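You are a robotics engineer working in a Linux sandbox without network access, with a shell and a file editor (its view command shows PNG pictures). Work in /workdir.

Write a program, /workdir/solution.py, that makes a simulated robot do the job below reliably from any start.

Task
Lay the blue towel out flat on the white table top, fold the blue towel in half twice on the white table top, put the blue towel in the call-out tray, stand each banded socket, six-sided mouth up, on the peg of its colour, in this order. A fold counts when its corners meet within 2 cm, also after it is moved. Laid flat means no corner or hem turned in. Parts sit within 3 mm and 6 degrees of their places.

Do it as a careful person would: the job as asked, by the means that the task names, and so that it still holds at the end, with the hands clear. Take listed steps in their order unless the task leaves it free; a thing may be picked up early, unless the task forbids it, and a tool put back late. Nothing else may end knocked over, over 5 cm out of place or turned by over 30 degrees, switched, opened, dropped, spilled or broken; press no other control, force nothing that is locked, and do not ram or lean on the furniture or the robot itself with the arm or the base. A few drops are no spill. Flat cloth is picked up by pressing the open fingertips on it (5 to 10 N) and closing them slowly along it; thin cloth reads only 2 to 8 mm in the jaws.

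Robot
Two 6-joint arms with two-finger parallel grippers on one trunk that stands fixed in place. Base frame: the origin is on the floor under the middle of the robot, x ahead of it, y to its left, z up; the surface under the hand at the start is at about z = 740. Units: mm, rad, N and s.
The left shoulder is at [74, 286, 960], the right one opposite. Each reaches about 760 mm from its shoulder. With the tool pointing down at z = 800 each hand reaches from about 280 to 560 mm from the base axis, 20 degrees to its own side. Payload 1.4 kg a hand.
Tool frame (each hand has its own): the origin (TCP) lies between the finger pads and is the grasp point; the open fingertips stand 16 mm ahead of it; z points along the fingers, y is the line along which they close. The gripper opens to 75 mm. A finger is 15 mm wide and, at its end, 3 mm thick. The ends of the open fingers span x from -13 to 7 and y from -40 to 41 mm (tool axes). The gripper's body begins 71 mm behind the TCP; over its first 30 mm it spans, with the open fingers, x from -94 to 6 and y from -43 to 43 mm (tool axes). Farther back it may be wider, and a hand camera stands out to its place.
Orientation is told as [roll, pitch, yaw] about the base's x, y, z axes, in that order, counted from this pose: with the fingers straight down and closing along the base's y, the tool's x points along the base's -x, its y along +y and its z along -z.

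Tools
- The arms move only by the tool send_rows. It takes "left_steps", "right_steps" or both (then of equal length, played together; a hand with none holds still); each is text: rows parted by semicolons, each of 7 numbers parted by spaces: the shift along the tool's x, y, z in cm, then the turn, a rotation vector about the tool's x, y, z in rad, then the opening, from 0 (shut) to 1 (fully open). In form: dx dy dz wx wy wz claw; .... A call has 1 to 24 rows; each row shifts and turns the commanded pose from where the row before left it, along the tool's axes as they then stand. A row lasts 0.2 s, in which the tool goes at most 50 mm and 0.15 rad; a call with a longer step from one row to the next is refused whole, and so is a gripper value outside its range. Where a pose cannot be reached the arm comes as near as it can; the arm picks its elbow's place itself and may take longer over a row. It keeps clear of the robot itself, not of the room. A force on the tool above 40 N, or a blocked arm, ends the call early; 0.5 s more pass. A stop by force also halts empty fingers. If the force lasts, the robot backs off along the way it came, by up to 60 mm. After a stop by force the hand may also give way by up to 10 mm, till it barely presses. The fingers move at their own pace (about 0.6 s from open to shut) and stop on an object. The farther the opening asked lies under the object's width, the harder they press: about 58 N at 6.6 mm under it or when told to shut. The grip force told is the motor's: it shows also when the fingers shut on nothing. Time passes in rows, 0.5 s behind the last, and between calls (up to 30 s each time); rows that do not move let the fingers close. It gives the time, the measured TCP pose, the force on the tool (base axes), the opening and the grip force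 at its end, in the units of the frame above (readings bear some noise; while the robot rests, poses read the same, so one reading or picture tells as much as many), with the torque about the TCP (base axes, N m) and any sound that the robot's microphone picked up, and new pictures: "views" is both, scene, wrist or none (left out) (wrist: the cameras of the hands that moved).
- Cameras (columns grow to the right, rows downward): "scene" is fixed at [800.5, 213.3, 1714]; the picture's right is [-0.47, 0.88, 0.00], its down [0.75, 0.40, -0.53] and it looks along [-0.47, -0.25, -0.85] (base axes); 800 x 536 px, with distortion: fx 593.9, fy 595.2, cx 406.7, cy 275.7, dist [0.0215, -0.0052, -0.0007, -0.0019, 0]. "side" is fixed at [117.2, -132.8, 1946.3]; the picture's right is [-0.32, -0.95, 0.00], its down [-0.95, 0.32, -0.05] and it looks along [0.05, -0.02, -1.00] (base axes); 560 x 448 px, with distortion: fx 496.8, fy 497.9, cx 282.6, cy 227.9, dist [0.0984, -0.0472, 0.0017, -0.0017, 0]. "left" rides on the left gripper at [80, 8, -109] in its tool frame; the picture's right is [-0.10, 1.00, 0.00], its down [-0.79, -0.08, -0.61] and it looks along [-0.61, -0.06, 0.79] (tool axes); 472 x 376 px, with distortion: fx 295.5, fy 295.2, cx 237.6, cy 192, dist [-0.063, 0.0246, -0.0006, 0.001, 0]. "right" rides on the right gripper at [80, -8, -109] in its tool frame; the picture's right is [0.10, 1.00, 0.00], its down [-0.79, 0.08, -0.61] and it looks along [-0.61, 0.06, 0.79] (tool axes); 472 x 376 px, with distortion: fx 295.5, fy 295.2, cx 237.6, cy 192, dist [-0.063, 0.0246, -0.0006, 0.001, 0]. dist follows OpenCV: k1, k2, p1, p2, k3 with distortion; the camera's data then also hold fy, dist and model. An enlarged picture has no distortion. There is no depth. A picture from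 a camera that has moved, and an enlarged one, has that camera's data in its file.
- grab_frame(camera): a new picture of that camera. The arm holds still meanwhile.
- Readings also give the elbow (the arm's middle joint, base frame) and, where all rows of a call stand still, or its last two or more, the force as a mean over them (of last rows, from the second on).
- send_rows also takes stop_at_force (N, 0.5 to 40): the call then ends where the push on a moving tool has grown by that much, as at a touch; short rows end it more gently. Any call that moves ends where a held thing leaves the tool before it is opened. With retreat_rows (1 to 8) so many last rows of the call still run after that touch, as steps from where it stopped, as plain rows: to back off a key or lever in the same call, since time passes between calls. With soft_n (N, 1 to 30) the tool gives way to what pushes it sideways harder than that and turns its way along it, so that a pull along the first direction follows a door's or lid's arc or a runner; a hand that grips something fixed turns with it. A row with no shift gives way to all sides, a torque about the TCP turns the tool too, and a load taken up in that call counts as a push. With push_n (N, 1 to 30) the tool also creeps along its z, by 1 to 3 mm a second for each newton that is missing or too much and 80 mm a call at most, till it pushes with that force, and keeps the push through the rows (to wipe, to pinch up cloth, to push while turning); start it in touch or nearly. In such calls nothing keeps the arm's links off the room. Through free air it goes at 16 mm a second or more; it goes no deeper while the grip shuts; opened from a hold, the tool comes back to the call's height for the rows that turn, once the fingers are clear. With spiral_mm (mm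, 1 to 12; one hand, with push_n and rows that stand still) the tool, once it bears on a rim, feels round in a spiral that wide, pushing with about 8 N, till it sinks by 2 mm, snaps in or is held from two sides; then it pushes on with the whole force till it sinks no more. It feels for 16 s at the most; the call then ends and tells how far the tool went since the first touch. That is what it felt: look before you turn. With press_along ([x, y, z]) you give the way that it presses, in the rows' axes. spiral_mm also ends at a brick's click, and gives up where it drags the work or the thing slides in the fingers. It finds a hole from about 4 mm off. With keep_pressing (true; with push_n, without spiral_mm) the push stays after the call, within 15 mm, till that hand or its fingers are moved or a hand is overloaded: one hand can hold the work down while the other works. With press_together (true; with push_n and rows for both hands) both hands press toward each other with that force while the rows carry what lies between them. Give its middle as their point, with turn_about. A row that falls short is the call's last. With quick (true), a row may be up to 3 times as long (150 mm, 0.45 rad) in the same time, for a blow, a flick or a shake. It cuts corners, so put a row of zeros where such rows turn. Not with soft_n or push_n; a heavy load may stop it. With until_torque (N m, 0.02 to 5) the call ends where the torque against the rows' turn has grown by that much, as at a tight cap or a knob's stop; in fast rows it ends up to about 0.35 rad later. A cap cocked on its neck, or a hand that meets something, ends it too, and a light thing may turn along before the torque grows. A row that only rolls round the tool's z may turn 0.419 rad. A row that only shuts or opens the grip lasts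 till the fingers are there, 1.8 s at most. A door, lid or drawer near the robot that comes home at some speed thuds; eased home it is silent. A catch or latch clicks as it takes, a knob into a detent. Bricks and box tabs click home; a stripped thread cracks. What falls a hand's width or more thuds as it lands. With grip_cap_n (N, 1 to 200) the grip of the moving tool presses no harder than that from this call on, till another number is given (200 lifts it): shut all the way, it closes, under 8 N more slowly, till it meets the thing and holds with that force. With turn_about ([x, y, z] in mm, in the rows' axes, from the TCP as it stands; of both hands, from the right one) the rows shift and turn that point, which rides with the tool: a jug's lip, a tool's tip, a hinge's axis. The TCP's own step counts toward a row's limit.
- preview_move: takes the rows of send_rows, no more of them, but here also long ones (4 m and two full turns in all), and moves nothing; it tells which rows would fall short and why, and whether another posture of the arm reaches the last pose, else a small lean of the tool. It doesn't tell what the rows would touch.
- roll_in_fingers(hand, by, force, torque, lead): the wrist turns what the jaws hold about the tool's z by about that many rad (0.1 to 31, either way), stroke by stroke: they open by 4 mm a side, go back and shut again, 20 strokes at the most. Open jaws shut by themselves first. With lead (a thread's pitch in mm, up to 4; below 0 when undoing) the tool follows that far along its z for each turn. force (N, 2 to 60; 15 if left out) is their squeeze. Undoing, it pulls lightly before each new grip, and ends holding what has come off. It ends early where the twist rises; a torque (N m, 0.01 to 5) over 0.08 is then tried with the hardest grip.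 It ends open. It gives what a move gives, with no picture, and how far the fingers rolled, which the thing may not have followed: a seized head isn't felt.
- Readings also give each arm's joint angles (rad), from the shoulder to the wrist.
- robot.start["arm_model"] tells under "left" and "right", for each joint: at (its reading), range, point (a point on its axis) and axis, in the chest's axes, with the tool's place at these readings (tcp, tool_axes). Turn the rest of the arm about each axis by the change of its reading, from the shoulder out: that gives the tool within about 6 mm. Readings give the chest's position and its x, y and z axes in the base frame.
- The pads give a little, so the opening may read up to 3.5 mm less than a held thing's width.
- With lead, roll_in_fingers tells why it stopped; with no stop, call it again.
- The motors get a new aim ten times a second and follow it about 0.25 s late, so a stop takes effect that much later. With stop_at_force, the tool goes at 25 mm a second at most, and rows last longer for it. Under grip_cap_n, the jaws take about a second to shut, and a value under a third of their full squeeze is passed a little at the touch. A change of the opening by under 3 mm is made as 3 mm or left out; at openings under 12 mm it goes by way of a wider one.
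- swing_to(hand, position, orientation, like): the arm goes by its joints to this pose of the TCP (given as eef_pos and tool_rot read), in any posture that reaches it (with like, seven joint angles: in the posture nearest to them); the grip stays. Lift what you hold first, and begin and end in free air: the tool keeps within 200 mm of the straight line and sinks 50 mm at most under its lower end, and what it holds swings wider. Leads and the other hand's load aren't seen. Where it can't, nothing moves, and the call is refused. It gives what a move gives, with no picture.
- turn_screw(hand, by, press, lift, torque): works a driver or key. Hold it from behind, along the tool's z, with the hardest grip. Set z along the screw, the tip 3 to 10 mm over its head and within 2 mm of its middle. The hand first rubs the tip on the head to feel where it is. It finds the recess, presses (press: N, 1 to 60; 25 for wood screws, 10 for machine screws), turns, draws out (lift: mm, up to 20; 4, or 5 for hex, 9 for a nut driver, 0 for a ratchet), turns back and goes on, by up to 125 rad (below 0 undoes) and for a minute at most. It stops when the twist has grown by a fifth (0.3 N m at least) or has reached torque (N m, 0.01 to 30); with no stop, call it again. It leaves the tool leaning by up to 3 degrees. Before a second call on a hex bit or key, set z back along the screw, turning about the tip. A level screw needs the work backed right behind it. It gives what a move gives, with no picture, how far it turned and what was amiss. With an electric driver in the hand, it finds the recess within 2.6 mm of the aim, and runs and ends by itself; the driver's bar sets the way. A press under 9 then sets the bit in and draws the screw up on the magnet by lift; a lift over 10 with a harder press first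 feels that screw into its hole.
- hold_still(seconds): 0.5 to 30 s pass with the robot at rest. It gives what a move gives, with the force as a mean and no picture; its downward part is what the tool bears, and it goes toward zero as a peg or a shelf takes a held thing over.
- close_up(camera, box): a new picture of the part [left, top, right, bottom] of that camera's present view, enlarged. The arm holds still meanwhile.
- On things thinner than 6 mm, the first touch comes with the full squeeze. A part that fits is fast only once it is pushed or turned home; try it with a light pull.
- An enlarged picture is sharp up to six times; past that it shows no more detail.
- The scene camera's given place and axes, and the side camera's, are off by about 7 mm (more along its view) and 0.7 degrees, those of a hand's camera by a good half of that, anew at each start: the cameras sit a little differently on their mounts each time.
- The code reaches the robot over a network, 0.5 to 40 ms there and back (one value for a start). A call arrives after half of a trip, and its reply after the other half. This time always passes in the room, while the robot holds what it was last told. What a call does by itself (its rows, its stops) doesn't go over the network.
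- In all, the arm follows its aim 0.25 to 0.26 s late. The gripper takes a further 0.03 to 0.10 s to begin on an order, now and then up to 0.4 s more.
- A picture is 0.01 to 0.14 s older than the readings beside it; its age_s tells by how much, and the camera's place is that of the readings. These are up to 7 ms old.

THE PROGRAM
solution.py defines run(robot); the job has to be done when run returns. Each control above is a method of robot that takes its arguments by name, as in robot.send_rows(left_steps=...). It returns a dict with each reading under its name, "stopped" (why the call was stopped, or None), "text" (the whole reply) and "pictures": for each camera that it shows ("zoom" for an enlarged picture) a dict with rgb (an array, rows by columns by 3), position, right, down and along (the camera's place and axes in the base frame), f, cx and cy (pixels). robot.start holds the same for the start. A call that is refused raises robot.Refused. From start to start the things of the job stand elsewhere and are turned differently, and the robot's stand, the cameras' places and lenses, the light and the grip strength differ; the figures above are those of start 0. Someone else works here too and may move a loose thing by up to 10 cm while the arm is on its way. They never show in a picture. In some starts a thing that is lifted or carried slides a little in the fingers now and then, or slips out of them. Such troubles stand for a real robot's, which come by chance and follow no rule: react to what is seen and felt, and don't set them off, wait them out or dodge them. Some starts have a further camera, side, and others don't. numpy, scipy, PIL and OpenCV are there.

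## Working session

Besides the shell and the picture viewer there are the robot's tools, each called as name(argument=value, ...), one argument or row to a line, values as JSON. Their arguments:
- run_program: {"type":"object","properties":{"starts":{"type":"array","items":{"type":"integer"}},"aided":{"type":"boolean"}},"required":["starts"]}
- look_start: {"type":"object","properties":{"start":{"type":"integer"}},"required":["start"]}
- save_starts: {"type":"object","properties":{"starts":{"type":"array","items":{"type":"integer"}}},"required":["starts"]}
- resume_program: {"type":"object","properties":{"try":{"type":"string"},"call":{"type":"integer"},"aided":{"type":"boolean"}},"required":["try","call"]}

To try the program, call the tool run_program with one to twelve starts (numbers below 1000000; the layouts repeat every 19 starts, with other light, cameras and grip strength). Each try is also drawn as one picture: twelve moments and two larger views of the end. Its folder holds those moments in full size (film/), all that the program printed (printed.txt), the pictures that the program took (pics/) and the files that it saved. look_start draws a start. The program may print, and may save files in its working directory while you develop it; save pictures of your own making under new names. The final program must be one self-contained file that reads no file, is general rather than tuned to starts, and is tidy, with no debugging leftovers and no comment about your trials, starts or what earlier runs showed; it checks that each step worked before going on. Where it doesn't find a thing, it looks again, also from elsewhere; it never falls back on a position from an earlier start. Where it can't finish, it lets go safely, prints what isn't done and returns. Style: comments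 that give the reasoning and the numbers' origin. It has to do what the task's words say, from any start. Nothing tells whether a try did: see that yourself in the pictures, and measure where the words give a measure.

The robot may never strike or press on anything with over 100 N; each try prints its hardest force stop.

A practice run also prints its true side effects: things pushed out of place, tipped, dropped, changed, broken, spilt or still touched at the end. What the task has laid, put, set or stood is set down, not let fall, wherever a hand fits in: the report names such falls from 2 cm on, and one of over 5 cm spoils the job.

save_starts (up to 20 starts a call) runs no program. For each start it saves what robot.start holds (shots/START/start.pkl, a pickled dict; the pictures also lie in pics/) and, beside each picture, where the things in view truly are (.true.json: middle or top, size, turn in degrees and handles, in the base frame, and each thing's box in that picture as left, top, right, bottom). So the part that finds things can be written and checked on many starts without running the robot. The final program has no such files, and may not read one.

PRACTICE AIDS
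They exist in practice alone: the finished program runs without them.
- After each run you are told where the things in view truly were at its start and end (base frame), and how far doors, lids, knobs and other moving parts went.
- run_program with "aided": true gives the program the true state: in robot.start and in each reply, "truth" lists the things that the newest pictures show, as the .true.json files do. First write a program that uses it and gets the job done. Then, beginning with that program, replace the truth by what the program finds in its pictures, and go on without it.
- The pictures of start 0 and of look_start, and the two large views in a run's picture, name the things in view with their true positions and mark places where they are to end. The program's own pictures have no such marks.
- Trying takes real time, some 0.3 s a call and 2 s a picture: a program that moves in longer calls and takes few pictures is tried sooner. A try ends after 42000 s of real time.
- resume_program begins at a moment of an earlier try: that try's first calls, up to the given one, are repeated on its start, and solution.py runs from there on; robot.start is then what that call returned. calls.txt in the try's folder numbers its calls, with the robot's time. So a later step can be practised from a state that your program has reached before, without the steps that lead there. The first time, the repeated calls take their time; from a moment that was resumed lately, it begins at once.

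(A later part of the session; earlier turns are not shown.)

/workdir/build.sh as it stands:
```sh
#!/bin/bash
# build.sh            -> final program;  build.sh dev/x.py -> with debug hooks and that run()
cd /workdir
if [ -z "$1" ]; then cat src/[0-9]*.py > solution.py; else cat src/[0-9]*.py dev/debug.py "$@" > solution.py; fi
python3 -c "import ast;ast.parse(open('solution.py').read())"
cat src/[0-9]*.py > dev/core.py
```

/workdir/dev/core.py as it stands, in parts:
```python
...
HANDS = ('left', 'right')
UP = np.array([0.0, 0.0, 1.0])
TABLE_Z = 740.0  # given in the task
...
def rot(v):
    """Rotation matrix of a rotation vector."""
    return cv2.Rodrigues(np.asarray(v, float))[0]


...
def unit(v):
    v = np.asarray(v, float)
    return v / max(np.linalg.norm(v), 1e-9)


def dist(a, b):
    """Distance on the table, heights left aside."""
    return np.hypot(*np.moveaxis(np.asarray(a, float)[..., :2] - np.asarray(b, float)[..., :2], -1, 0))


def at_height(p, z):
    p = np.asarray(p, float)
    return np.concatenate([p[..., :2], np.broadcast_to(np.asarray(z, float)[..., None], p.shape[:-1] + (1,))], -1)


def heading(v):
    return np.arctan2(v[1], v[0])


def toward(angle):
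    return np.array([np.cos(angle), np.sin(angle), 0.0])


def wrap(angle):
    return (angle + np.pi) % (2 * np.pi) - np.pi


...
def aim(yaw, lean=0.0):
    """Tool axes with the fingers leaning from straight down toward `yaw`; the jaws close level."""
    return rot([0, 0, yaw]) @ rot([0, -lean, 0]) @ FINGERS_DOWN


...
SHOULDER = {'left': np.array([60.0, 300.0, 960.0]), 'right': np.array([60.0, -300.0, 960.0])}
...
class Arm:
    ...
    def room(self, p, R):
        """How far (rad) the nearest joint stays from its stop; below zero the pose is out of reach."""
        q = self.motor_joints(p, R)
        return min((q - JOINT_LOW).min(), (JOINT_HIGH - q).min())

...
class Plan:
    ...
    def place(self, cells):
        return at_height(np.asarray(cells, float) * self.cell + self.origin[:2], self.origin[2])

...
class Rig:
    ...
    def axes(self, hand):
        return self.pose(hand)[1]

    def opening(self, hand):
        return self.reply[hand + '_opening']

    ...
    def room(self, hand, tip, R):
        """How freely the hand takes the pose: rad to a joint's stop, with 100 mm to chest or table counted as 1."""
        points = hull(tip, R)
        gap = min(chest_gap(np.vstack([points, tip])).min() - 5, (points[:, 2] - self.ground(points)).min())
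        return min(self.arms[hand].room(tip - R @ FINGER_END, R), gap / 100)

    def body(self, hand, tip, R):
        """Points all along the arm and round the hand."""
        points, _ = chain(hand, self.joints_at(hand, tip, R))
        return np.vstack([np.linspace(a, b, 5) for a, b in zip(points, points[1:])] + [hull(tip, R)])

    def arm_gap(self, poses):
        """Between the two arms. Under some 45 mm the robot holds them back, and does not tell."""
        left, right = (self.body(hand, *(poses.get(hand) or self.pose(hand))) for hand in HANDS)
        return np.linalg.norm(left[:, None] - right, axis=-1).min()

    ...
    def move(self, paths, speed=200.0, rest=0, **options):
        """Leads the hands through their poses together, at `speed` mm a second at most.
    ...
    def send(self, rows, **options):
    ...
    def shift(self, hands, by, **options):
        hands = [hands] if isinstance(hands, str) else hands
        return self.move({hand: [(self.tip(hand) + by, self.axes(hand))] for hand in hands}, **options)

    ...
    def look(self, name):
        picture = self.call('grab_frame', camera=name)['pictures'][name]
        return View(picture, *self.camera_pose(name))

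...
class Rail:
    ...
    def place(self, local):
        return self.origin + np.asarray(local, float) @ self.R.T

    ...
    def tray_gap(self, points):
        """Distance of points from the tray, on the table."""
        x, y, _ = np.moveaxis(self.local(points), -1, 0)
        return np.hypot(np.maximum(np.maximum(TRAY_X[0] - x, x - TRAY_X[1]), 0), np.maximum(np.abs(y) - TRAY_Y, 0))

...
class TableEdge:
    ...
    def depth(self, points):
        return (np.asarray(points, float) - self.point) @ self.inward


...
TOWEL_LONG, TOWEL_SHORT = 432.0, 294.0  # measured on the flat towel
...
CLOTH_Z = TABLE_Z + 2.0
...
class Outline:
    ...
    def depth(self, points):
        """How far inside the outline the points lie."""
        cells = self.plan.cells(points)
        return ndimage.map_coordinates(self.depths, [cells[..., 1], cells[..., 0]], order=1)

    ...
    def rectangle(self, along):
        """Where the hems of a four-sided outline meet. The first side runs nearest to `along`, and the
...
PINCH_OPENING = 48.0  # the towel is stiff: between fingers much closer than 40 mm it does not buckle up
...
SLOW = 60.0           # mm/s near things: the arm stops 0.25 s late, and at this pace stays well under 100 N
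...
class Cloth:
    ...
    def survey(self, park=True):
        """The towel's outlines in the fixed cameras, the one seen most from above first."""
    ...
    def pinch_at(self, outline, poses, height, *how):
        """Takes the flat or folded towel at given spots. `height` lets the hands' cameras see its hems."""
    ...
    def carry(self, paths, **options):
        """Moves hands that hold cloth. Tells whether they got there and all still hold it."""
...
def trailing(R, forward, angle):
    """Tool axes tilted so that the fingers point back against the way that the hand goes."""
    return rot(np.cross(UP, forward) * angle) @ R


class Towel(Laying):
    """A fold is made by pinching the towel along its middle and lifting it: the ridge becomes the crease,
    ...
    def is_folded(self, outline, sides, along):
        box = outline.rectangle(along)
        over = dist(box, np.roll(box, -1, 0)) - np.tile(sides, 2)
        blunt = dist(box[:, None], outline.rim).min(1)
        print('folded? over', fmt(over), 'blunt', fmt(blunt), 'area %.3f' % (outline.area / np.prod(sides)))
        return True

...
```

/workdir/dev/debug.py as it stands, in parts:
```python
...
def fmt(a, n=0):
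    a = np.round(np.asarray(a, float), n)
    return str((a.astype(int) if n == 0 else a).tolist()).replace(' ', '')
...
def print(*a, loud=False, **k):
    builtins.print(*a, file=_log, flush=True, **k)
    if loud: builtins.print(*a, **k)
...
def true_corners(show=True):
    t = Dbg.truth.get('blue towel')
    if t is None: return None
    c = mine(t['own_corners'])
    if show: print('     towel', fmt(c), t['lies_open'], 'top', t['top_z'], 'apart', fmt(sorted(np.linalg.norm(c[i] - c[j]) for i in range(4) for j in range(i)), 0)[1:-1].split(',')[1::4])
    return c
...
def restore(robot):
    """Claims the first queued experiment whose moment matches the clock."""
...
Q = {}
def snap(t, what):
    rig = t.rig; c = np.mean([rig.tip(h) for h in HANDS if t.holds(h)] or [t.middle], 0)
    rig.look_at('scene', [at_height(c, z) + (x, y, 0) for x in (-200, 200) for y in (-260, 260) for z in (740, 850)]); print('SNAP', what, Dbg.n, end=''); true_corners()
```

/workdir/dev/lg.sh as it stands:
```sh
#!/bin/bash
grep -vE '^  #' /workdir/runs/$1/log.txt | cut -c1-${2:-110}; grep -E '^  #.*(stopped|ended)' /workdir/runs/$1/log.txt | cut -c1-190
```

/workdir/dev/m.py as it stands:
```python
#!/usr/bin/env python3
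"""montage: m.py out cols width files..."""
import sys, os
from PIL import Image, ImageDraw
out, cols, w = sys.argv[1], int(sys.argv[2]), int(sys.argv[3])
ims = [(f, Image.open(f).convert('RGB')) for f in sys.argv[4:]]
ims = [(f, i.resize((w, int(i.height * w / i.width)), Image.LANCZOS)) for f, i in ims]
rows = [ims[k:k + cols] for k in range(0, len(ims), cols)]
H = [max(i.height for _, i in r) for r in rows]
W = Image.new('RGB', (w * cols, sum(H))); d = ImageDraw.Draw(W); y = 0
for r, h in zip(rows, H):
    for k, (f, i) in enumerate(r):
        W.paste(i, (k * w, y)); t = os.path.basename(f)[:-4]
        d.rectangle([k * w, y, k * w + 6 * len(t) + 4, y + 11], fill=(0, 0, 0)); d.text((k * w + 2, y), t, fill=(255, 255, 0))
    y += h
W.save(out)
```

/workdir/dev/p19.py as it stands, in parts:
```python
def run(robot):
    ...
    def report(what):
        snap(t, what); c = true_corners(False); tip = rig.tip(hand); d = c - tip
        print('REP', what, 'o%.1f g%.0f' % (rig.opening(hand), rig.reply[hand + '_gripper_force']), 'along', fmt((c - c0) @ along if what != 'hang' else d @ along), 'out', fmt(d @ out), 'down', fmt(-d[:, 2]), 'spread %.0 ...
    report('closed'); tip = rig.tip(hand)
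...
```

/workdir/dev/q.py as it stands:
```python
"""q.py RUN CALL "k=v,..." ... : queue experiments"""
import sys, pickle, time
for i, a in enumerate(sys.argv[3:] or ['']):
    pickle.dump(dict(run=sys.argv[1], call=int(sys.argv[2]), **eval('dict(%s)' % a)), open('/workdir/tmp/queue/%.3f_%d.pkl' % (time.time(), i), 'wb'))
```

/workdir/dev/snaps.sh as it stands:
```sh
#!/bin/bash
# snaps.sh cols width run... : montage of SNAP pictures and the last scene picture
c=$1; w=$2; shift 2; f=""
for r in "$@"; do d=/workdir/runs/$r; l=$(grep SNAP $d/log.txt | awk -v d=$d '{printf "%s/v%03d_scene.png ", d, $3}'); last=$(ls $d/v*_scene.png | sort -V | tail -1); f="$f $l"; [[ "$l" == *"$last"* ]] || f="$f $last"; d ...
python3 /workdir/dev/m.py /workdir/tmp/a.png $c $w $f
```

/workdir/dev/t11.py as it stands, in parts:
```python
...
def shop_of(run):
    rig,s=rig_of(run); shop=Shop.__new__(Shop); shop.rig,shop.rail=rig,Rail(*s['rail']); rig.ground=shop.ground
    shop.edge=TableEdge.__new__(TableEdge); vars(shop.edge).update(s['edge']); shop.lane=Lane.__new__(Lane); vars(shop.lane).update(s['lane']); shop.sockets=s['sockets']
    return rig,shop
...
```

View /workdir/tmp/a.png

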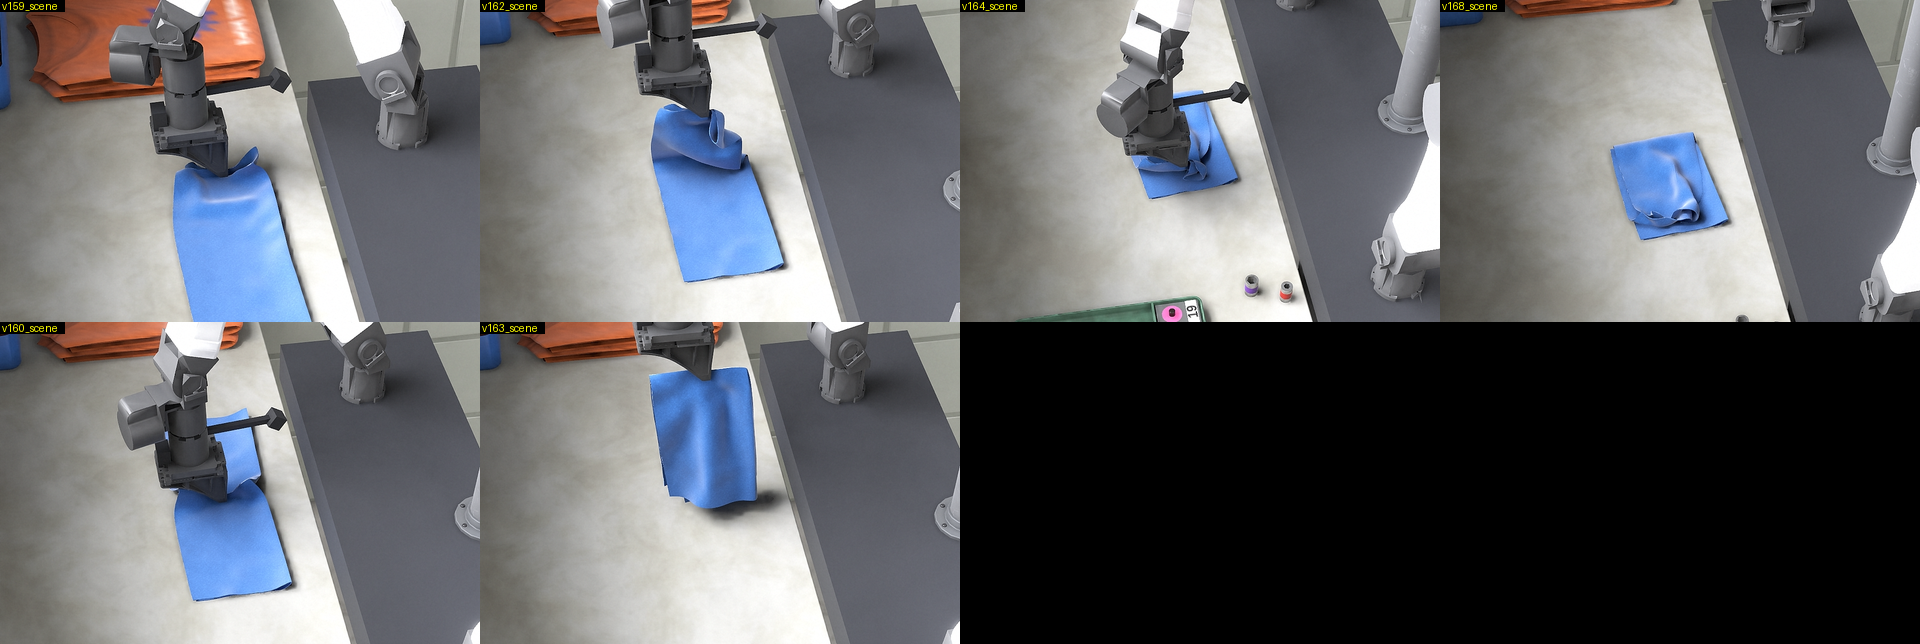

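```bash
cd /workdir
cat dev/off.py dev/t10.py dev/t11.py
```

```text
import sys, pickle, glob, json
sys.path.insert(0, '/workdir/dev')
from core import *
np.set_printoptions(suppress=True, linewidth=200, precision=1)
def fmt(a, n=0):
    a = np.round(np.asarray(a, float), n)
    return str((a.astype(int) if n == 0 else a).tolist()).replace(' ', '')
def views(run):
    out = {}
    for d in pickle.load(open('/workdir/runs/%s/views.pkl' % run, 'rb')):
        pic = dict(d['pic']); im = cv2.imread('/workdir/runs/%s/v%03d_%s.png' % (run, d['n'], d['name']))
        if im is None: continue
        pic['rgb'] = im[..., ::-1].copy()
        v = View(pic, d['p'], d['R']); v.d = d; v.name = d['name']; v.n = d['n']; out[d['n']] = v
    return out
def start(n): return pickle.load(open('/workdir/shots/%d/start.pkl' % n, 'rb'))
def save(name, rgb): cv2.imwrite('/workdir/tmp/' + name, np.clip(np.nan_to_num(rgb), 0, 255).astype(np.uint8)[..., ::-1])
from off import *
def rig_of(run):
    s = pickle.load(open('/workdir/runs/%s/state.pkl' % run, 'rb'))
    rig = Rig.__new__(Rig); rig.arms = {}
    for h in HANDS:
        a = Arm.__new__(Arm); a.hand = h; a.error, a.mount = s['arms'][h]; rig.arms[h] = a
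    rig.ground = lambda p: TABLE_Z
    return rig, s
if __name__ == '__main__':
  for run in ['017_start%d' % k for k in (0, 2, 4, 14, 11)]:
    rig, s = rig_of(run)
    for n, v in views(run).items():
        if v.name == 'right' and n > 40:
            P = v.d['poses']; L, R = (rig.body(h, *P[h]) for h in HANDS)
            D = np.linalg.norm(L[:, None] - R, axis=-1); i, j = np.unravel_index(D.argmin(), D.shape)
            if D.min() < 200: print(run, n, 'L', fmt(P['left'][0]), 'yaw %.1f lean %.1f' % (yaw_of(P['left'][1]), np.arccos(-P['left'][1][2, 2])), 'R', fmt(P['right'][0]), 'yaw %.1f lean %.1f' % (yaw_of(P['right'][1]), np.arccos(-P['right'][1][2, 2])), 'gap %.0f' % D.min(), i, j)
from t10 import *
import core; core.Q={}; core.fmt=fmt
def shop_of(run):
    rig,s=rig_of(run); shop=Shop.__new__(Shop); shop.rig,shop.rail=rig,Rail(*s['rail']); rig.ground=shop.ground
    shop.edge=TableEdge.__new__(TableEdge); vars(shop.edge).update(s['edge']); shop.lane=Lane.__new__(Lane); vars(shop.lane).update(s['lane']); shop.sockets=s['sockets']
    return rig,shop
if __name__=='__main__':
  for k in (0,2,3,5,11,17):
    rig,shop=shop_of('017_start%d'%k); t=Towel(shop); rail=shop.rail
    c,end,f,R=min(t.packet_places(0),key=lambda c:c[0]); print(k,'lane',fmt(shop.lane.origin),'cost %.0f'%c,fmt(end),fmt(f,2),'yaw %.1f'%yaw_of(R))
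    bay,onward=rail.place(BAY_CENTRE),-rail.R[:,1]; hand=min(HANDS,key=lambda hand: dist(SHOULDER[hand],bay)+120*(hand=='left'))
    spot=end+15*f
    for turn in (np.pi/2,-np.pi/2):
        lean=rig.least_lean(hand,[spot,spot+120*UP],heading(f)+turn)
        if lean is None: print('   ',hand,'none'); continue
        R=aim(heading(onward)+turn,lean); drop,run=170,200; e=bay+90*onward
        way = [(-run, drop + 70, 0), (-run, drop + 20, 0), (75 - run, drop - 24, 0.3), (-40, 45, 0.9), (0, 16, 1)]
        want=[e+s*onward+u*UP for s,u,_ in way]
        poses=[rig.within_reach(hand,w,trailing(R,onward,p[2]*0.5),0.03) for w,p in zip(want,way)]
        print('   ',hand,'turn %.1f lean %.2f'%(turn,lean),'miss',fmt([p[0]-w for p,w in zip(poses,want)]),fmt([np.arccos(-p[1][2,2]) for p in poses],2),fmt([rig.room(hand,*p) for p in poses],2))
```

```bash
cd /workdir && cat > dev/t12.py <<'E'
from t11 import *
import itertools
def pair(rig, c, h, half=50):
    """best room of two hands pinching at c -+ half*h, leaning toward each other"""
    opts = {}
    for hand, s in (('left', 1), ('right', -1)):
        tip = c - s * half * h; o = []
        for lean in np.arange(0.3, 0.86, 0.05):
            for flip in (0, 1):
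                R = aim(heading(s * h) + np.pi * flip, -lean if flip else lean)
                r = min(rig.room(hand, tip, R), rig.room(hand, tip + 60 * UP, R))
                if r > 0.04: o.append((r, lean, flip, R, rig.body(hand, tip, R)))
        if not o: return None
        opts[hand] = o
    best = None
    for a in opts['left']:
        for b in opts['right']:
            if a[1] + b[1] < 1.1: continue
            g = np.linalg.norm(a[4][:, None] - b[4], axis=-1).min()
            sc = min(a[0], b[0], (g - 50) / 100)
            if best is None or sc > best[0]: best = (sc, a[1], a[2], b[1], b[2], g)
    return best
if __name__ == '__main__':
  for k in map(int, sys.argv[1:]):
    rig, shop = shop_of('017_start%d' % k); shop.sockets = {}; res = []
    for ang in np.radians(np.arange(-90, 41, 10)):
        u = toward(ang); h = toward(ang - np.pi / 2); best = None
        for x in range(260, 520, 20):
            for y in range(-460, 140, 20):
                c = np.array([x, y, CLOTH_Z]); pts = np.array([c + a * 216 * u + b * 73.5 * h for a in np.linspace(-1, 1, 9) for b in (-1, 1)])
                if shop.rail.tray_gap(pts).min() < 30 or shop.edge.depth(pts).min() < 15 or shop.edge.depth(pts).max() > 650 or pts[:, 0].min() < 175: continue
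                if dist(c - 50 * h, SHOULDER['left']) > 690: continue
                b = pair(rig, c, h)
                if b and (best is None or b[0] > best[0][0]): best = b, c
        if best: print(k, 'u %.0f' % np.degrees(ang), fmt(best[1][:2]), fmt(best[0], 2))
E
cd dev; nproc; for k in 0 3 5 11; do python3 t12.py $k > ../tmp/s$k.txt & done; wait; cat ../tmp/s{0,3,5,11}.txt
```

```text
2
0 u -10 [420,-220] [0.06,0.6,0.0,0.55,1.0,56.5]
0 u 0 [400,-240] [0.13,0.55,0.0,0.65,1.0,65.22]
0 u 10 [420,-240] [0.13,0.55,0.0,0.65,1.0,65.22]
0 u 20 [420,-260] [0.13,0.55,0.0,0.65,1.0,65.22]
0 u 30 [420,-300] [0.08,0.7,0.0,0.5,1.0,59.52]
0 u 40 [400,-320] [0.07,0.75,0.0,0.45,1.0,57.9]
11 u -60 [380,-40] [0.04,0.45,0.0,0.8,0.0,55.49]
11 u -50 [380,-40] [0.11,0.6,0.0,0.75,0.0,66.78]
11 u -40 [400,-20] [0.2,0.7,0.0,0.7,0.0,72.89]
11 u -30 [400,-160] [0.22,0.7,0.0,0.7,0.0,72.89]
11 u -20 [420,-180] [0.22,0.7,0.0,0.7,0.0,72.89]
11 u -10 [420,-240] [0.22,0.7,0.0,0.7,0.0,72.89]
11 u 0 [400,-220] [0.22,0.7,0.0,0.7,0.0,72.89]
11 u 10 [420,-160] [0.22,0.7,0.0,0.7,0.0,72.89]
11 u 20 [420,-100] [0.22,0.7,0.0,0.7,0.0,72.89]
11 u 30 [400,-40] [0.22,0.7,0.0,0.7,0.0,72.89]
11 u 40 [400,-100] [0.22,0.7,0.0,0.6,1.0,73.48]
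```

```bash
cd /workdir && cat > dev/t13.py <<'E'
from t12 import *
for k in map(int, sys.argv[1:]):
    rig, shop = shop_of('017_start%d' % k); shop.sockets = {}; res = []
    for ang in np.radians(np.arange(-150, 31, 15)):
        u = toward(ang); h = toward(ang + np.pi / 2) if ang < -1.3 else toward(ang - np.pi / 2); best = None
        for x in range(200, 520, 25):
            for y in range(-400, 140, 25):
                e = np.array([x, y, CLOTH_Z]); pts = np.array([e + a * 432 * u + b * 73.5 * h for a in np.linspace(0, 1, 9) for b in (-1, 1)])
                if shop.rail.tray_gap(pts).min() < 30 or shop.edge.depth(pts).min() < 20 or shop.edge.depth(pts).max() > 650 or pts[:, 0].min() < 175: continue
                if dist(e - 50 * h, SHOULDER['left']) > 650: continue
                b = pair(rig, e + 15 * u, h)
                if b and (best is None or b[0] - 1e-4 * dist(e, SHOULDER['left']) > best[2]): best = b, e, b[0] - 1e-4 * dist(e, SHOULDER['left'])
        if best: print(k, 'u %.0f' % np.degrees(ang), fmt(best[1][:2]), fmt(best[0], 2), flush=True)
E
cd dev; (python3 t13.py 0 > ../tmp/s0.txt &  python3 t13.py 3 5 > ../tmp/s3.txt; wait); cat ../tmp/s{0,3}.txt
```

```text
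0 u -105 [400,-225] [-0.0,0.8,0.0,0.35,1.0,49.62]
0 u -30 [325,-175] [0.13,0.55,0.0,0.65,1.0,65.22]
0 u -15 [250,-325] [0.22,0.7,0.0,0.6,1.0,73.48]
0 u 0 [225,-200] [0.22,0.7,0.0,0.6,1.0,73.48]
0 u 15 [250,-275] [0.22,0.7,0.0,0.6,1.0,73.48]
0 u 30 [375,-325] [0.15,0.75,0.0,0.5,1.0,64.9]
3 u -105 [400,-175] [-0.0,0.8,0.0,0.35,1.0,49.62]
3 u -45 [350,-125] [0.11,0.55,0.0,0.75,0.0,60.74]
3 u -30 [300,-250] [0.18,0.65,0.0,0.6,1.0,68.17]
3 u -15 [275,-275] [0.22,0.7,0.0,0.6,1.0,73.48]
3 u 0 [225,-350] [0.22,0.7,0.0,0.6,1.0,73.48]
5 u -30 [275,-275] [0.17,0.7,0.0,0.7,0.0,72.89]
5 u -15 [225,-350] [0.17,0.7,0.0,0.6,1.0,73.48]
```

```bash
cd /workdir
cat > dev/p20.py <<'E'
def fold1(t, outline, end, u):
    rig, lane = t.rig, t.lane
    box = outline.rectangle(lane.side)
    ends = np.array([box[0] + box[3], box[1] + box[2]]) / 2
    along, inset = unit(ends[1] - ends[0]), 22.0
    spots = ends + np.outer([inset, -inset], along)
    span, drop, f = dist(*spots), (TOWEL_SHORT - PINCH_OPENING) / 2, np.cross(UP, u)
    run = Q.get('run1', 190)
    way = [(-run, drop + 45), (-run, drop + 16), (80 - run, drop - 18), (-20, 28), (0, 14)]
    paths, leans, trails = {}, {}, {}
    for hand, spot, s in zip(HANDS, spots, (inset, inset + span)):
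        points = [end + s * u + a * f + b * UP for a, b in way]
        score, leans[hand], trails[hand] = max((min([0.15] + [rig.room(hand, p, trailing(aim(heading(u), lean), f, tr)) for p in points] + [rig.room(hand, spot, aim(heading(along), lean))]) - 0.03 * lean - 0.05 * abs(tr - 0.6), lean, tr)
            for lean in np.arange(0, 0.81, 0.1) for tr in np.arange(0, 0.91, 0.15))
        print(hand, '%.2f lean %.1f trail %.2f' % (score, leans[hand], trails[hand]))
        paths[hand] = [(p, trailing(aim(heading(u), leans[hand]), f, trails[hand])) for p in points]
    if not t.pinch_at(outline, {hand: (spot, aim(heading(along), leans[hand])) for hand, spot in zip(HANDS, spots)}, 100): return False
    t.carry({hand: [(at_height(rig.tip(hand), CLOTH_Z + drop + 45), rig.axes(hand))] for hand in HANDS}, speed=100)
    snap(t, 'lifted')
    c0, c1 = np.mean([rig.tip(h) for h in HANDS], 0), np.mean([paths[h][0][0] for h in HANDS], 0)
    turn = {}
    for hand, sign in zip(HANDS, (-1, 1)):
        turn[hand] = []
        for s in np.linspace(0, 1, 7)[1:]:
            yaw = heading(along) + s * wrap(heading(u) - heading(along))
            turn[hand].append((c0 + s * (c1 - c0) + sign * span / 2 * toward(yaw), trailing(aim(yaw, leans[hand]), toward(yaw + np.pi / 2), trails[hand] * min(1, 2 * s))))
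    t.carry(turn, speed=130, rest=4); snap(t, 'turned')
    t.carry({h: p[1:] for h, p in paths.items()}, speed=100); snap(t, 'laid')
    release(t, HANDS, f, trails); t.middle = end + 216 * u - 70 * f
    return True
def release(t, hands, f, trails):
    rig = t.rig
    rig.jaws.update({h: 26.0 for h in hands})
    rig.move({h: [(rig.tip(h) + 11 * (np.cos(trails[h]) * f + np.sin(trails[h]) * UP), rig.axes(h))] for h in hands}, speed=SLOW, rest=2)
    rig.move({h: [(rig.tip(h) + 45 * (np.sin(max(trails[h], 0.5)) * f + np.cos(max(trails[h], 0.5)) * UP), rig.axes(h))] for h in hands}, speed=SLOW)
def pair_axes(u, tilt=0.0):
    h = np.cross(u, UP); lean = Q.get('lean', 0.65)
    return {'left': trailing(aim(heading(h), lean), -u, tilt), 'right': trailing(aim(heading(h), -lean), -u, tilt)}
def pair_poses(c, u, half, tilt=0.0):
    h = np.cross(u, UP); A = pair_axes(u, tilt)
    return {'left': (c - half * h, A['left']), 'right': (c + half * h, A['right'])}
def pair_path(t, u, half, way, **k):
    paths = {hand: [pair_poses(c, u, half, tilt)[hand] for c, tilt in way] for hand in HANDS}
    print('room', {h: fmt([t.rig.room(h, *p) for p in paths[h]], 2) for h in HANDS})
    return t.carry(paths, **k)
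def sweep(t, outline, u):
    rig = t.rig; box = outline.rectangle(u); u = unit(box[1] + box[2] - box[0] - box[3]); e = (box[0] + box[3]) / 2
    deep, half = Q.get('deep', 40), dist(box[0], box[3]) / 2 - Q.get('inset', 24); opening = deep + 14
    ok = t.pinch_at(outline, pair_poses(e + (deep - opening / 2) * u, u, half, 4 / opening), 100, opening, Q.get('f', 8), u, 4.0)
    print('sweep', ok, [rig.opening(h) for h in HANDS], 'gap', rig.arm_gap({})); snap(t, 'swept'); rig.look('left'); rig.look('right')
    e = at_height(e, TABLE_Z)
    pair_path(t, u, half, [(e + deep * u + 150 * UP, 0), (e + 100 * u + 330 * UP, 0), (e + 100 * u + 440 * UP, 0)], speed=130, rest=3); snap(t, 'hung')
    return ok
def ulay(t, e, u):
    rig = t.rig; half = dist(rig.tip('left'), rig.tip('right')) / 2; L = TOWEL_LONG - Q.get('deep', 40); tr = Q.get('trail', 0.5)
    P = lambda s, z: at_height(e + s * u, TABLE_Z + z)
    pair_path(t, u, half, [(P(-70, L + 40), 0)], speed=100, rest=5)
    pair_path(t, u, half, [(P(-70, L + 15), 0), (P(70, L - 50), 0), (P(Q.get('sa', 226), Q.get('za', 200)), 0.3)], speed=110, rest=1)
    snap(t, 'apex'); rig.look('left'); rig.look('right')
    c = true_corners(False); s0 = np.sort((c - e) @ u)[:2].mean(); print('free end at', s0)
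    pair_path(t, u, half, [(P(s0 + 150, 150), tr), (P(s0 + 70, 75), tr)], speed=100); snap(t, 'back')
    pair_path(t, u, half, [(P(s0 + Q.get('land', 36), 18), tr)], speed=SLOW); snap(t, 'landed')
    release(t, HANDS, -u, dict(left=tr, right=tr)); t.middle = e + 100 * u
def run(robot):
    rig, shop, q = restore(robot); t = Towel(shop); stage = q.get('stage', 1); last = q.get('last', 3)
    u = toward(-0.25); e = np.array([260.0, -170, CLOTH_Z]); t.middle = np.array([400.0, -170, CLOTH_Z])
    if stage <= 1:
        print('fold1', fold1(t, t.survey()[0], e + 73.5 * np.cross(UP, u), u))
    if stage <= 2:
        o = t.survey()[0]; t.is_folded(o, (TOWEL_LONG, TOWEL_SHORT / 2), u)
        if last < 2 or not sweep(t, o, u): return
    if last >= 3:
        ulay(t, e, u); o = t.survey()[0]; t.is_folded(o, (TOWEL_LONG / 2, TOWEL_SHORT / 2), u)
E
./build.sh dev/p20.py && python3 dev/q.py 020_start11 126 "stage=1"
```

```text
(no output)
```

resume_program(
  try="020_start11",
  call=126,
  aided=true,
)

```text
start 11: the simulator could not run this start; take another
```

```bash
cd /workdir && dev/lg.sh 039_start11 170; dev/snaps.sh 4 480 039_start11
```

```text
EXP {'run': '020_start11', 'call': 126, 'stage': 1}
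survey at 128 2
     towel [[487,29,741],[195,9,741],[225,-426,741],[521,-400,741]] 1.0 top 747.0 apart ['296', '525']
left 0.14 lean 0.2 trail 0.60
right 0.11 lean 0.7 trail 0.30
as_seen [5.253,-2.356,0.005,-0.012] 117 1.00
as_seen [-5.48,3.836,0.034,-0.005] 76 0.89
SNAP lifted 142     towel [[341,11,782],[329,15,781],[379,-420,784],[418,-380,796]] 0.13 top 931.0 apart ['58', '438']
SNAP turned 144     towel [[244,-271,781],[233,-291,788],[661,-385,792],[637,-345,798]] 0.12 top 936.0 apart ['47', '438']
SNAP laid 146     towel [[256,-223,741],[249,-220,742],[673,-329,741],[663,-294,744]] 0.48 top 771.0 apart ['37', '438']
fold1 True
survey at 151 2
     towel [[266,-223,741],[259,-221,743],[681,-326,741],[676,-288,745]] 0.51 top 773.0 apart ['39', '435']
folded? over [1,-5,-2,-3] blunt [2,2,3,1] area 0.987
as_seen [6.056,-3.302,-0.001,0.007] 98 0.90
as_seen [-9.051,1.136,0.009,0.025] 105 0.98
sweep True [7.0, 2.2] gap 49.28823095545815
SNAP swept 164     towel [[300,-217,758],[300,-221,760],[673,-324,741],[671,-288,745]] 0.47 top 777.0 apart ['36', '389']
room {'left': '[0.81,-0.41,-1.07]', 'right': '[0.44,0.1,-0.41]'}
SNAP hung 168     towel [[355,-232,1177],[355,-234,1178],[378,-231,779],[356,-139,765]] 0.07 top 1200.0 apart ['96', '424']
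room {'left': '[-0.37]', 'right': '[-0.59]'}
room {'left': '[-0.26,-0.33,-0.22]', 'right': '[-0.5,-0.02,0.54]'}
  #161 t299 r8 r [266,-197,743] F[0,-2,6] o53.9 g0 stopped in row 5 (right hand): the force on the tool passed its limit at 46 N (the readings are from after the
```

View /workdir/tmp/a.png

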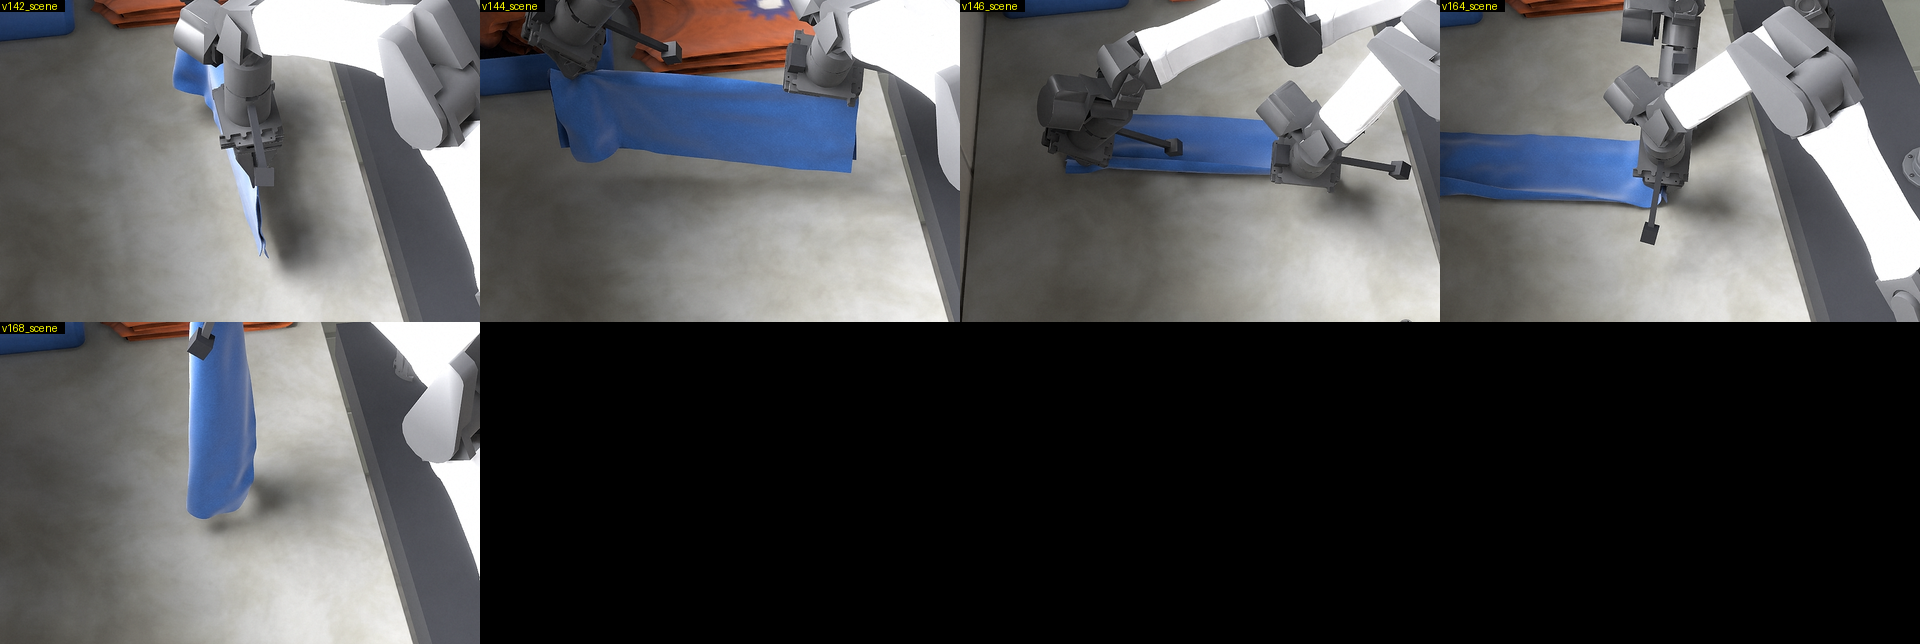

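```bash
cd /workdir; ls runs | tail -3; ls runs/039_start11 | head -50 | tr '\n' ' '; grep -E '^  #' runs/039_start11/log.txt | sed -n '1,60p' | cut -c1-150
```

```text
037_start11
038_start11
039_start11
log.txt pics printed.txt solution.py state.pkl v127_scene.png v128_side.png v131_left.png v133_right.png v142_scene.png v144_scene.png v146_scene.png v150_scene.png v151_side.png v154_left.png v156_right.png v164_scene.png v165_left.png v166_right.png v168_scene.png views.pkl   #129 t247 r24 l [349,66,880] F[-3,3,-1] o75.0 g0 
  #130 t249 r4 l [344,-1,843] F[0,0,2] o75.0 g0 
  #132 t252 r12 r [371,-387,841] F[-1,0,2] o74.6 g0 
  #134 t253 r2 l [348,-5,786] F[2,-2,0] o48.0 g0 | r [364,-384,786] F[-1,-1,2] o47.5 g0 
  #135 t254 r3 l [347,-4,754] F[1,0,3] o48.0 g0 | r [363,-384,754] F[-2,-1,1] o47.5 g0 
  #136 t255 r1 l [347,-4,747] F[-1,1,0] o48.0 g0 | r [364,-384,746] F[-1,0,2] o47.5 g0 
  #137 t257 r8 l [347,-3,741] F[1,-1,10] o48.0 g0 
  #138 t259 r8 r [364,-390,741] F[-2,1,6] o47.5 g0 
  #139 t263 r11 l [349,-7,741] F[1,-2,10] o2.2 g54 | r [364,-392,741] F[0,2,10] o2.2 g54 
  #140 t264 r2 l [347,-5,758] F[0,0,-1] o2.2 g54 | r [364,-386,757] F[1,0,-4] o2.2 g54 
  #141 t266 r8 l [348,-6,910] F[-3,4,-1] o2.2 g54 | r [364,-387,909] F[0,-1,-2] o2.2 g54 
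  #143 t271 r19 l [259,-285,912] F[5,-7,1] o2.2 g54 | r [619,-383,909] F[-6,1,-1] o2.2 g54 
  #145 t274 r15 l [299,-104,758] F[2,-2,0] o2.2 g55 | r [687,-199,764] F[-6,-1,6] o2.2 g54 
  #147 t276 r2 l [291,-91,760] F[2,-3,-1] o26.4 g0 | r [687,-192,760] F[11,3,-3] o26.2 g0 
  #148 t277 r4 l [298,-67,797] F[2,-2,-2] o26.4 g0 | r [694,-170,802] F[-3,-2,1] o26.2 g0 
  #149 t282 r23 l [54,559,952] F[1,-4,-3] o74.8 g0 | r [50,-557,948] F[1,-5,2] o75.0 g0 
  #152 t288 r24 l [345,98,884] F[-2,2,0] o74.8 g0 
  #153 t290 r8 l [298,-105,842] F[-2,1,0] o74.8 g0 
  #155 t293 r13 r [279,-200,843] F[0,1,2] o75.0 g0 
  #157 t294 r2 l [307,-110,785] F[-2,2,2] o53.9 g0 | r [267,-198,785] F[-1,1,3] o53.9 g0 
  #158 t295 r3 l [305,-110,756] F[0,0,1] o53.9 g0 | r [265,-197,756] F[-1,0,4] o53.9 g0 
  #159 t296 r1 l [305,-111,749] F[0,-1,2] o53.9 g0 | r [267,-198,749] F[0,1,2] o53.9 g0 
  #160 t298 r8 l [303,-111,746] F[1,6,13] o53.9 g0 
  #161 t299 r8 r [266,-197,743] F[0,-2,6] o53.9 g0 stopped in row 5 (right hand): the force on the tool passed its limit at 46 N (the readings are fro
  #162 t302 r11 l [330,-134,745] F[-3,4,11] o7.0 g15 | r [293,-197,742] F[-6,-6,21] o2.2 g54 
  #163 t303 r2 l [328,-125,755] F[0,0,-4] o7.0 g15 | r [293,-199,760] F[1,-2,-4] o2.2 g54 
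  #167 t308 r20 l [383,-131,1179] F[0,-1,-3] o6.8 g14 | r [360,-221,1179] F[1,0,0] o2.2 g54 
  #169 t311 r11 l [237,-136,1195] F[4,-4,-6] o7.7 g18 | r [279,-225,1201] F[-5,11,-2] o2.2 g54 
```

```bash
cd /workdir
cat > dev/p21.py <<'E'
def rep(t, what, hand='right'):
    snap(t, what); c = true_corners(False); R = t.rig.axes(hand); d = c - c.mean(0); m = c.mean(0) - t.rig.tip(hand)
    print('REP %-7s' % what, 'x', fmt(d[:, 0]), 'y', fmt(d[:, 1]), 'z', fmt(d[:, 2]), 'mean', fmt(m), 'spread %.0f' % np.linalg.norm(c[:, None] - c, axis=-1).max())
def shake(rig, hand, n, amp, axis):
    d = rig.axes(hand).T @ axis * amp / 10
    rig.send({hand: [np.r_[d * s, 0, 0, 0, 0] for s in (-1, 1) * n + (0, 0, 0, 0)]}, quick=True)
def lay2(t, q):
    rig, lane, hand = t.rig, t.lane, 'right'
    R0, f = rig.axes(hand), -lane.side
    R0 = rot(f * -q.get('lean', 0)) @ R0   # + raises the near (crease) side... sign checked by print
    print('fingers', fmt(R0[:, 2], 2))
    end = lane.place(q.get('out', 170), 100); top, low, slope = q.get('top', 245), q.get('low', 150), q.get('slope', 0.45)
    t0, t1 = q.get('t0', 0.0), q.get('t1', 0.95); tail = q.get('tail', 165)
    run = tail + (top - low) / slope
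    way = [(-run, top, t0), (-tail, low, max(t0, 0.4 * t1)), (-40, 45, t1), (0, 16, t1)]
    poses = [(end + s * f + z * UP, trailing(R0, f, tr)) for s, z, tr in way]
    print('room', fmt([rig.room(hand, *p) for p in poses], 2))
    t.carry({hand: [(at_height(poses[0][0], TABLE_Z + 270), poses[0][1])]}, speed=110, rest=3)
    if q.get('shake'): shake(rig, hand, 4, q['shake'], UP)
    t.carry({hand: poses[:1]}, speed=100, rest=3); rep(t, 'start')
    t.carry({hand: poses[1:2]}, speed=q.get('v', 100)); rep(t, 'touched')
    t.carry({hand: poses[2:]}, speed=q.get('v', 100)); rep(t, 'laid')
    rig.jaws[hand] = 26.0
    rig.shift(hand, 11 * (np.cos(t1) * f + np.sin(t1) * UP), speed=SLOW, rest=2)
    rig.shift(hand, 45 * (np.sin(max(t1, 0.5)) * f + np.cos(max(t1, 0.5)) * UP), speed=SLOW)
    t.middle = end - 70 * f; o = t.survey()[0]; t.is_folded(o, (TOWEL_LONG / 2, TOWEL_SHORT / 2), f); c = true_corners(False); d = c - c.mean(0)
    print('REP final  ', 'x', fmt(d[:, 0]), 'y', fmt(d[:, 1]), 'spread %.0f' % np.linalg.norm(c[:, None] - c, axis=-1).max())
def run(robot):
    rig, shop, q = restore(robot); t = Towel(shop); rig.jaws['right'] = 0.0
    lay2(t, q)
E
./build.sh dev/p21.py && python3 dev/q.py 035_start11 162 "lean=0" "lean=0,t0=0.9,t1=0.9,top=255"
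```

```text
(no output)
```

resume_program(
  try="035_start11",
  call=162,
  aided=true,
)

```text
start 11: the program ran to its end; ended at 318 s after 12 calls; force stops 0; side effects: none; picture: runs/040_start11/film.png
truly, at the start (base frame, mm): blue towel middle [380.0, 81.0, 762.0], its own corners [[442.0, 212.0, 750.0], [391.0, 98.0, 741.0], [326.0, -54.0, 742.0], [319.0, 144.0, 741.0]], 26% lying open; white table top top [500.0, -170.0, 740.0], turned 90.0 degrees; call-out tray top [479.0, 380.0, 744.0], turned -90.0 degrees; red banded socket middle [186.0, 226.0, 755.0], turned 98.0 degrees; blue banded socket middle [188.0, 301.0, 755.0], turned -37.0 degrees; green banded socket middle [267.0, 415.0, 755.0], turned -116.0 degrees; yellow banded socket middle [253.0, 507.0, 755.0], turned -16.0 degrees; purple banded socket middle [233.0, 207.0, 755.0], turned -58.0 degrees; orange banded socket middle [184.0, 567.0, 755.0], turned -99.0 degrees; white banded socket middle [208.0, 497.0, 755.0], turned -42.0 degrees; black banded socket middle [271.0, 333.0, 755.0], turned -57.0 degrees; pink banded socket middle [261.0, 458.0, 755.0], turned -102.0 degrees; call-out tray middle [445.0, 380.0, 754.0], turned -90.0 degrees
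truly, at the end (base frame, mm): blue towel middle [356.0, -198.0, 747.0], its own corners [[436.0, -273.0, 741.0], [431.0, -293.0, 741.0], [435.0, -297.0, 742.0], [435.0, -291.0, 744.0]], 27% lying open; white table top top [500.0, -170.0, 740.0], turned 90.0 degrees; call-out tray top [479.0, 380.0, 744.0], turned -90.0 degrees; red banded socket middle [186.0, 226.0, 755.0], turned 98.0 degrees; blue banded socket middle [188.0, 301.0, 755.0], turned -37.0 degrees; green banded socket middle [267.0, 415.0, 755.0], turned -116.0 degrees; yellow banded socket middle [253.0, 507.0, 755.0], turned -16.0 degrees; purple banded socket middle [233.0, 207.0, 755.0], turned -58.0 degrees; orange banded socket middle [184.0, 567.0, 755.0], turned -99.0 degrees; white banded socket middle [208.0, 497.0, 755.0], turned -42.0 degrees; black banded socket middle [271.0, 333.0, 755.0], turned -57.0 degrees; pink banded socket middle [261.0, 458.0, 755.0], turned -102.0 degrees; guide plate middle [276.0, 725.0, 748.0], turned -90.0 degrees; folded orange t-shirt middle [371.0, -739.0, 769.0], turned -89.0 degrees; folded orange t-shirt middle [388.0, -734.0, 749.0], turned -91.0 degrees
EXP {'run': '035_start11', 'call': 162, 'lean': 0}
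```

resume_program(
  try="035_start11",
  call=162,
  aided=true,
)

```text
start 11: the program ran to its end; ended at 318 s after 12 calls; force stops 0; side effects: none; picture: runs/041_start11/film.png
truly, at the start (base frame, mm): blue towel middle [380.0, 81.0, 762.0], its own corners [[442.0, 212.0, 750.0], [391.0, 98.0, 741.0], [326.0, -54.0, 742.0], [319.0, 144.0, 741.0]], 26% lying open; white table top top [500.0, -170.0, 740.0], turned 90.0 degrees; call-out tray top [479.0, 380.0, 744.0], turned -90.0 degrees; red banded socket middle [186.0, 226.0, 755.0], turned 98.0 degrees; blue banded socket middle [188.0, 301.0, 755.0], turned -37.0 degrees; green banded socket middle [267.0, 415.0, 755.0], turned -116.0 degrees; yellow banded socket middle [253.0, 507.0, 755.0], turned -16.0 degrees; purple banded socket middle [233.0, 207.0, 755.0], turned -58.0 degrees; orange banded socket middle [184.0, 567.0, 755.0], turned -99.0 degrees; white banded socket middle [208.0, 497.0, 755.0], turned -42.0 degrees; black banded socket middle [271.0, 333.0, 755.0], turned -57.0 degrees; pink banded socket middle [261.0, 458.0, 755.0], turned -102.0 degrees; call-out tray middle [445.0, 380.0, 754.0], turned -90.0 degrees
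truly, at the end (base frame, mm): blue towel middle [358.0, -199.0, 749.0], its own corners [[440.0, -276.0, 741.0], [431.0, -294.0, 741.0], [427.0, -301.0, 741.0], [431.0, -292.0, 742.0]], 26% lying open; white table top top [500.0, -170.0, 740.0], turned 90.0 degrees; call-out tray top [479.0, 380.0, 744.0], turned -90.0 degrees; red banded socket middle [186.0, 226.0, 755.0], turned 98.0 degrees; blue banded socket middle [188.0, 301.0, 755.0], turned -37.0 degrees; green banded socket middle [267.0, 415.0, 755.0], turned -116.0 degrees; yellow banded socket middle [253.0, 507.0, 755.0], turned -16.0 degrees; purple banded socket middle [233.0, 207.0, 755.0], turned -58.0 degrees; orange banded socket middle [184.0, 567.0, 755.0], turned -99.0 degrees; white banded socket middle [208.0, 497.0, 755.0], turned -42.0 degrees; black banded socket middle [271.0, 333.0, 755.0], turned -57.0 degrees; pink banded socket middle [261.0, 458.0, 755.0], turned -102.0 degrees; guide plate middle [276.0, 725.0, 748.0], turned -90.0 degrees; folded orange t-shirt middle [371.0, -739.0, 769.0], turned -89.0 degrees; folded orange t-shirt middle [388.0, -734.0, 749.0], turned -91.0 degrees
EXP {'run': '035_start11', 'call': 162, 'lean': 0, 't0': 0.9, 't1': 0.9, 'top': 255}
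```

```bash
cd /workdir; ls runs | tail -2; for r in $(ls runs | tail -2); do grep -E 'EXP|REP|room|fingers|folded' runs/$r/log.txt | cut -c1-150; done; dev/snaps.sh 4 480 $(ls runs | tail -2)
```

```text
040_start11
041_start11
EXP {'run': '035_start11', 'call': 162, 'lean': 0}
fingers [0.01,0.0,-1.0]
room [0.05,0.4,-0.18,-0.49]
REP start   x [1,0,-2,1] y [13,1,-9,-6] z [1,-2,-5,6] mean [55,-15,-186] spread 23
REP touched x [4,-4,-1,0] y [19,-1,-12,-7] z [0,0,0,0] mean [54,-90,-151] spread 31
REP laid    x [2,-4,1,1] y [15,-4,-9,-3] z [-1,-1,0,2] mean [65,-183,-17] spread 24
folded? over [-1,7,1,8] blunt [8,6,5,4] area 1.058
REP final   x [2,-3,1,1] y [15,-4,-9,-3] spread 24
EXP {'run': '035_start11', 'call': 162, 'lean': 0, 't0': 0.9, 't1': 0.9, 'top': 255}
fingers [0.01,0.0,-1.0]
room [0.57,0.09,-0.09,-0.41]
REP start   x [-7,1,0,6] y [13,4,-14,-4] z [-3,-6,-6,16] mean [64,0,-184] spread 29
REP touched x [7,-2,-5,-1] y [16,-3,-10,-2] z [0,0,0,1] mean [63,-97,-148] spread 29
REP laid    x [8,-1,-5,-1] y [15,-3,-10,-1] z [0,0,0,2] mean [67,-185,-18] spread 28
folded? over [4,1,2,3] blunt [12,4,10,3] area 1.019
REP final   x [8,-1,-5,-1] y [15,-3,-10,-1] spread 28
```

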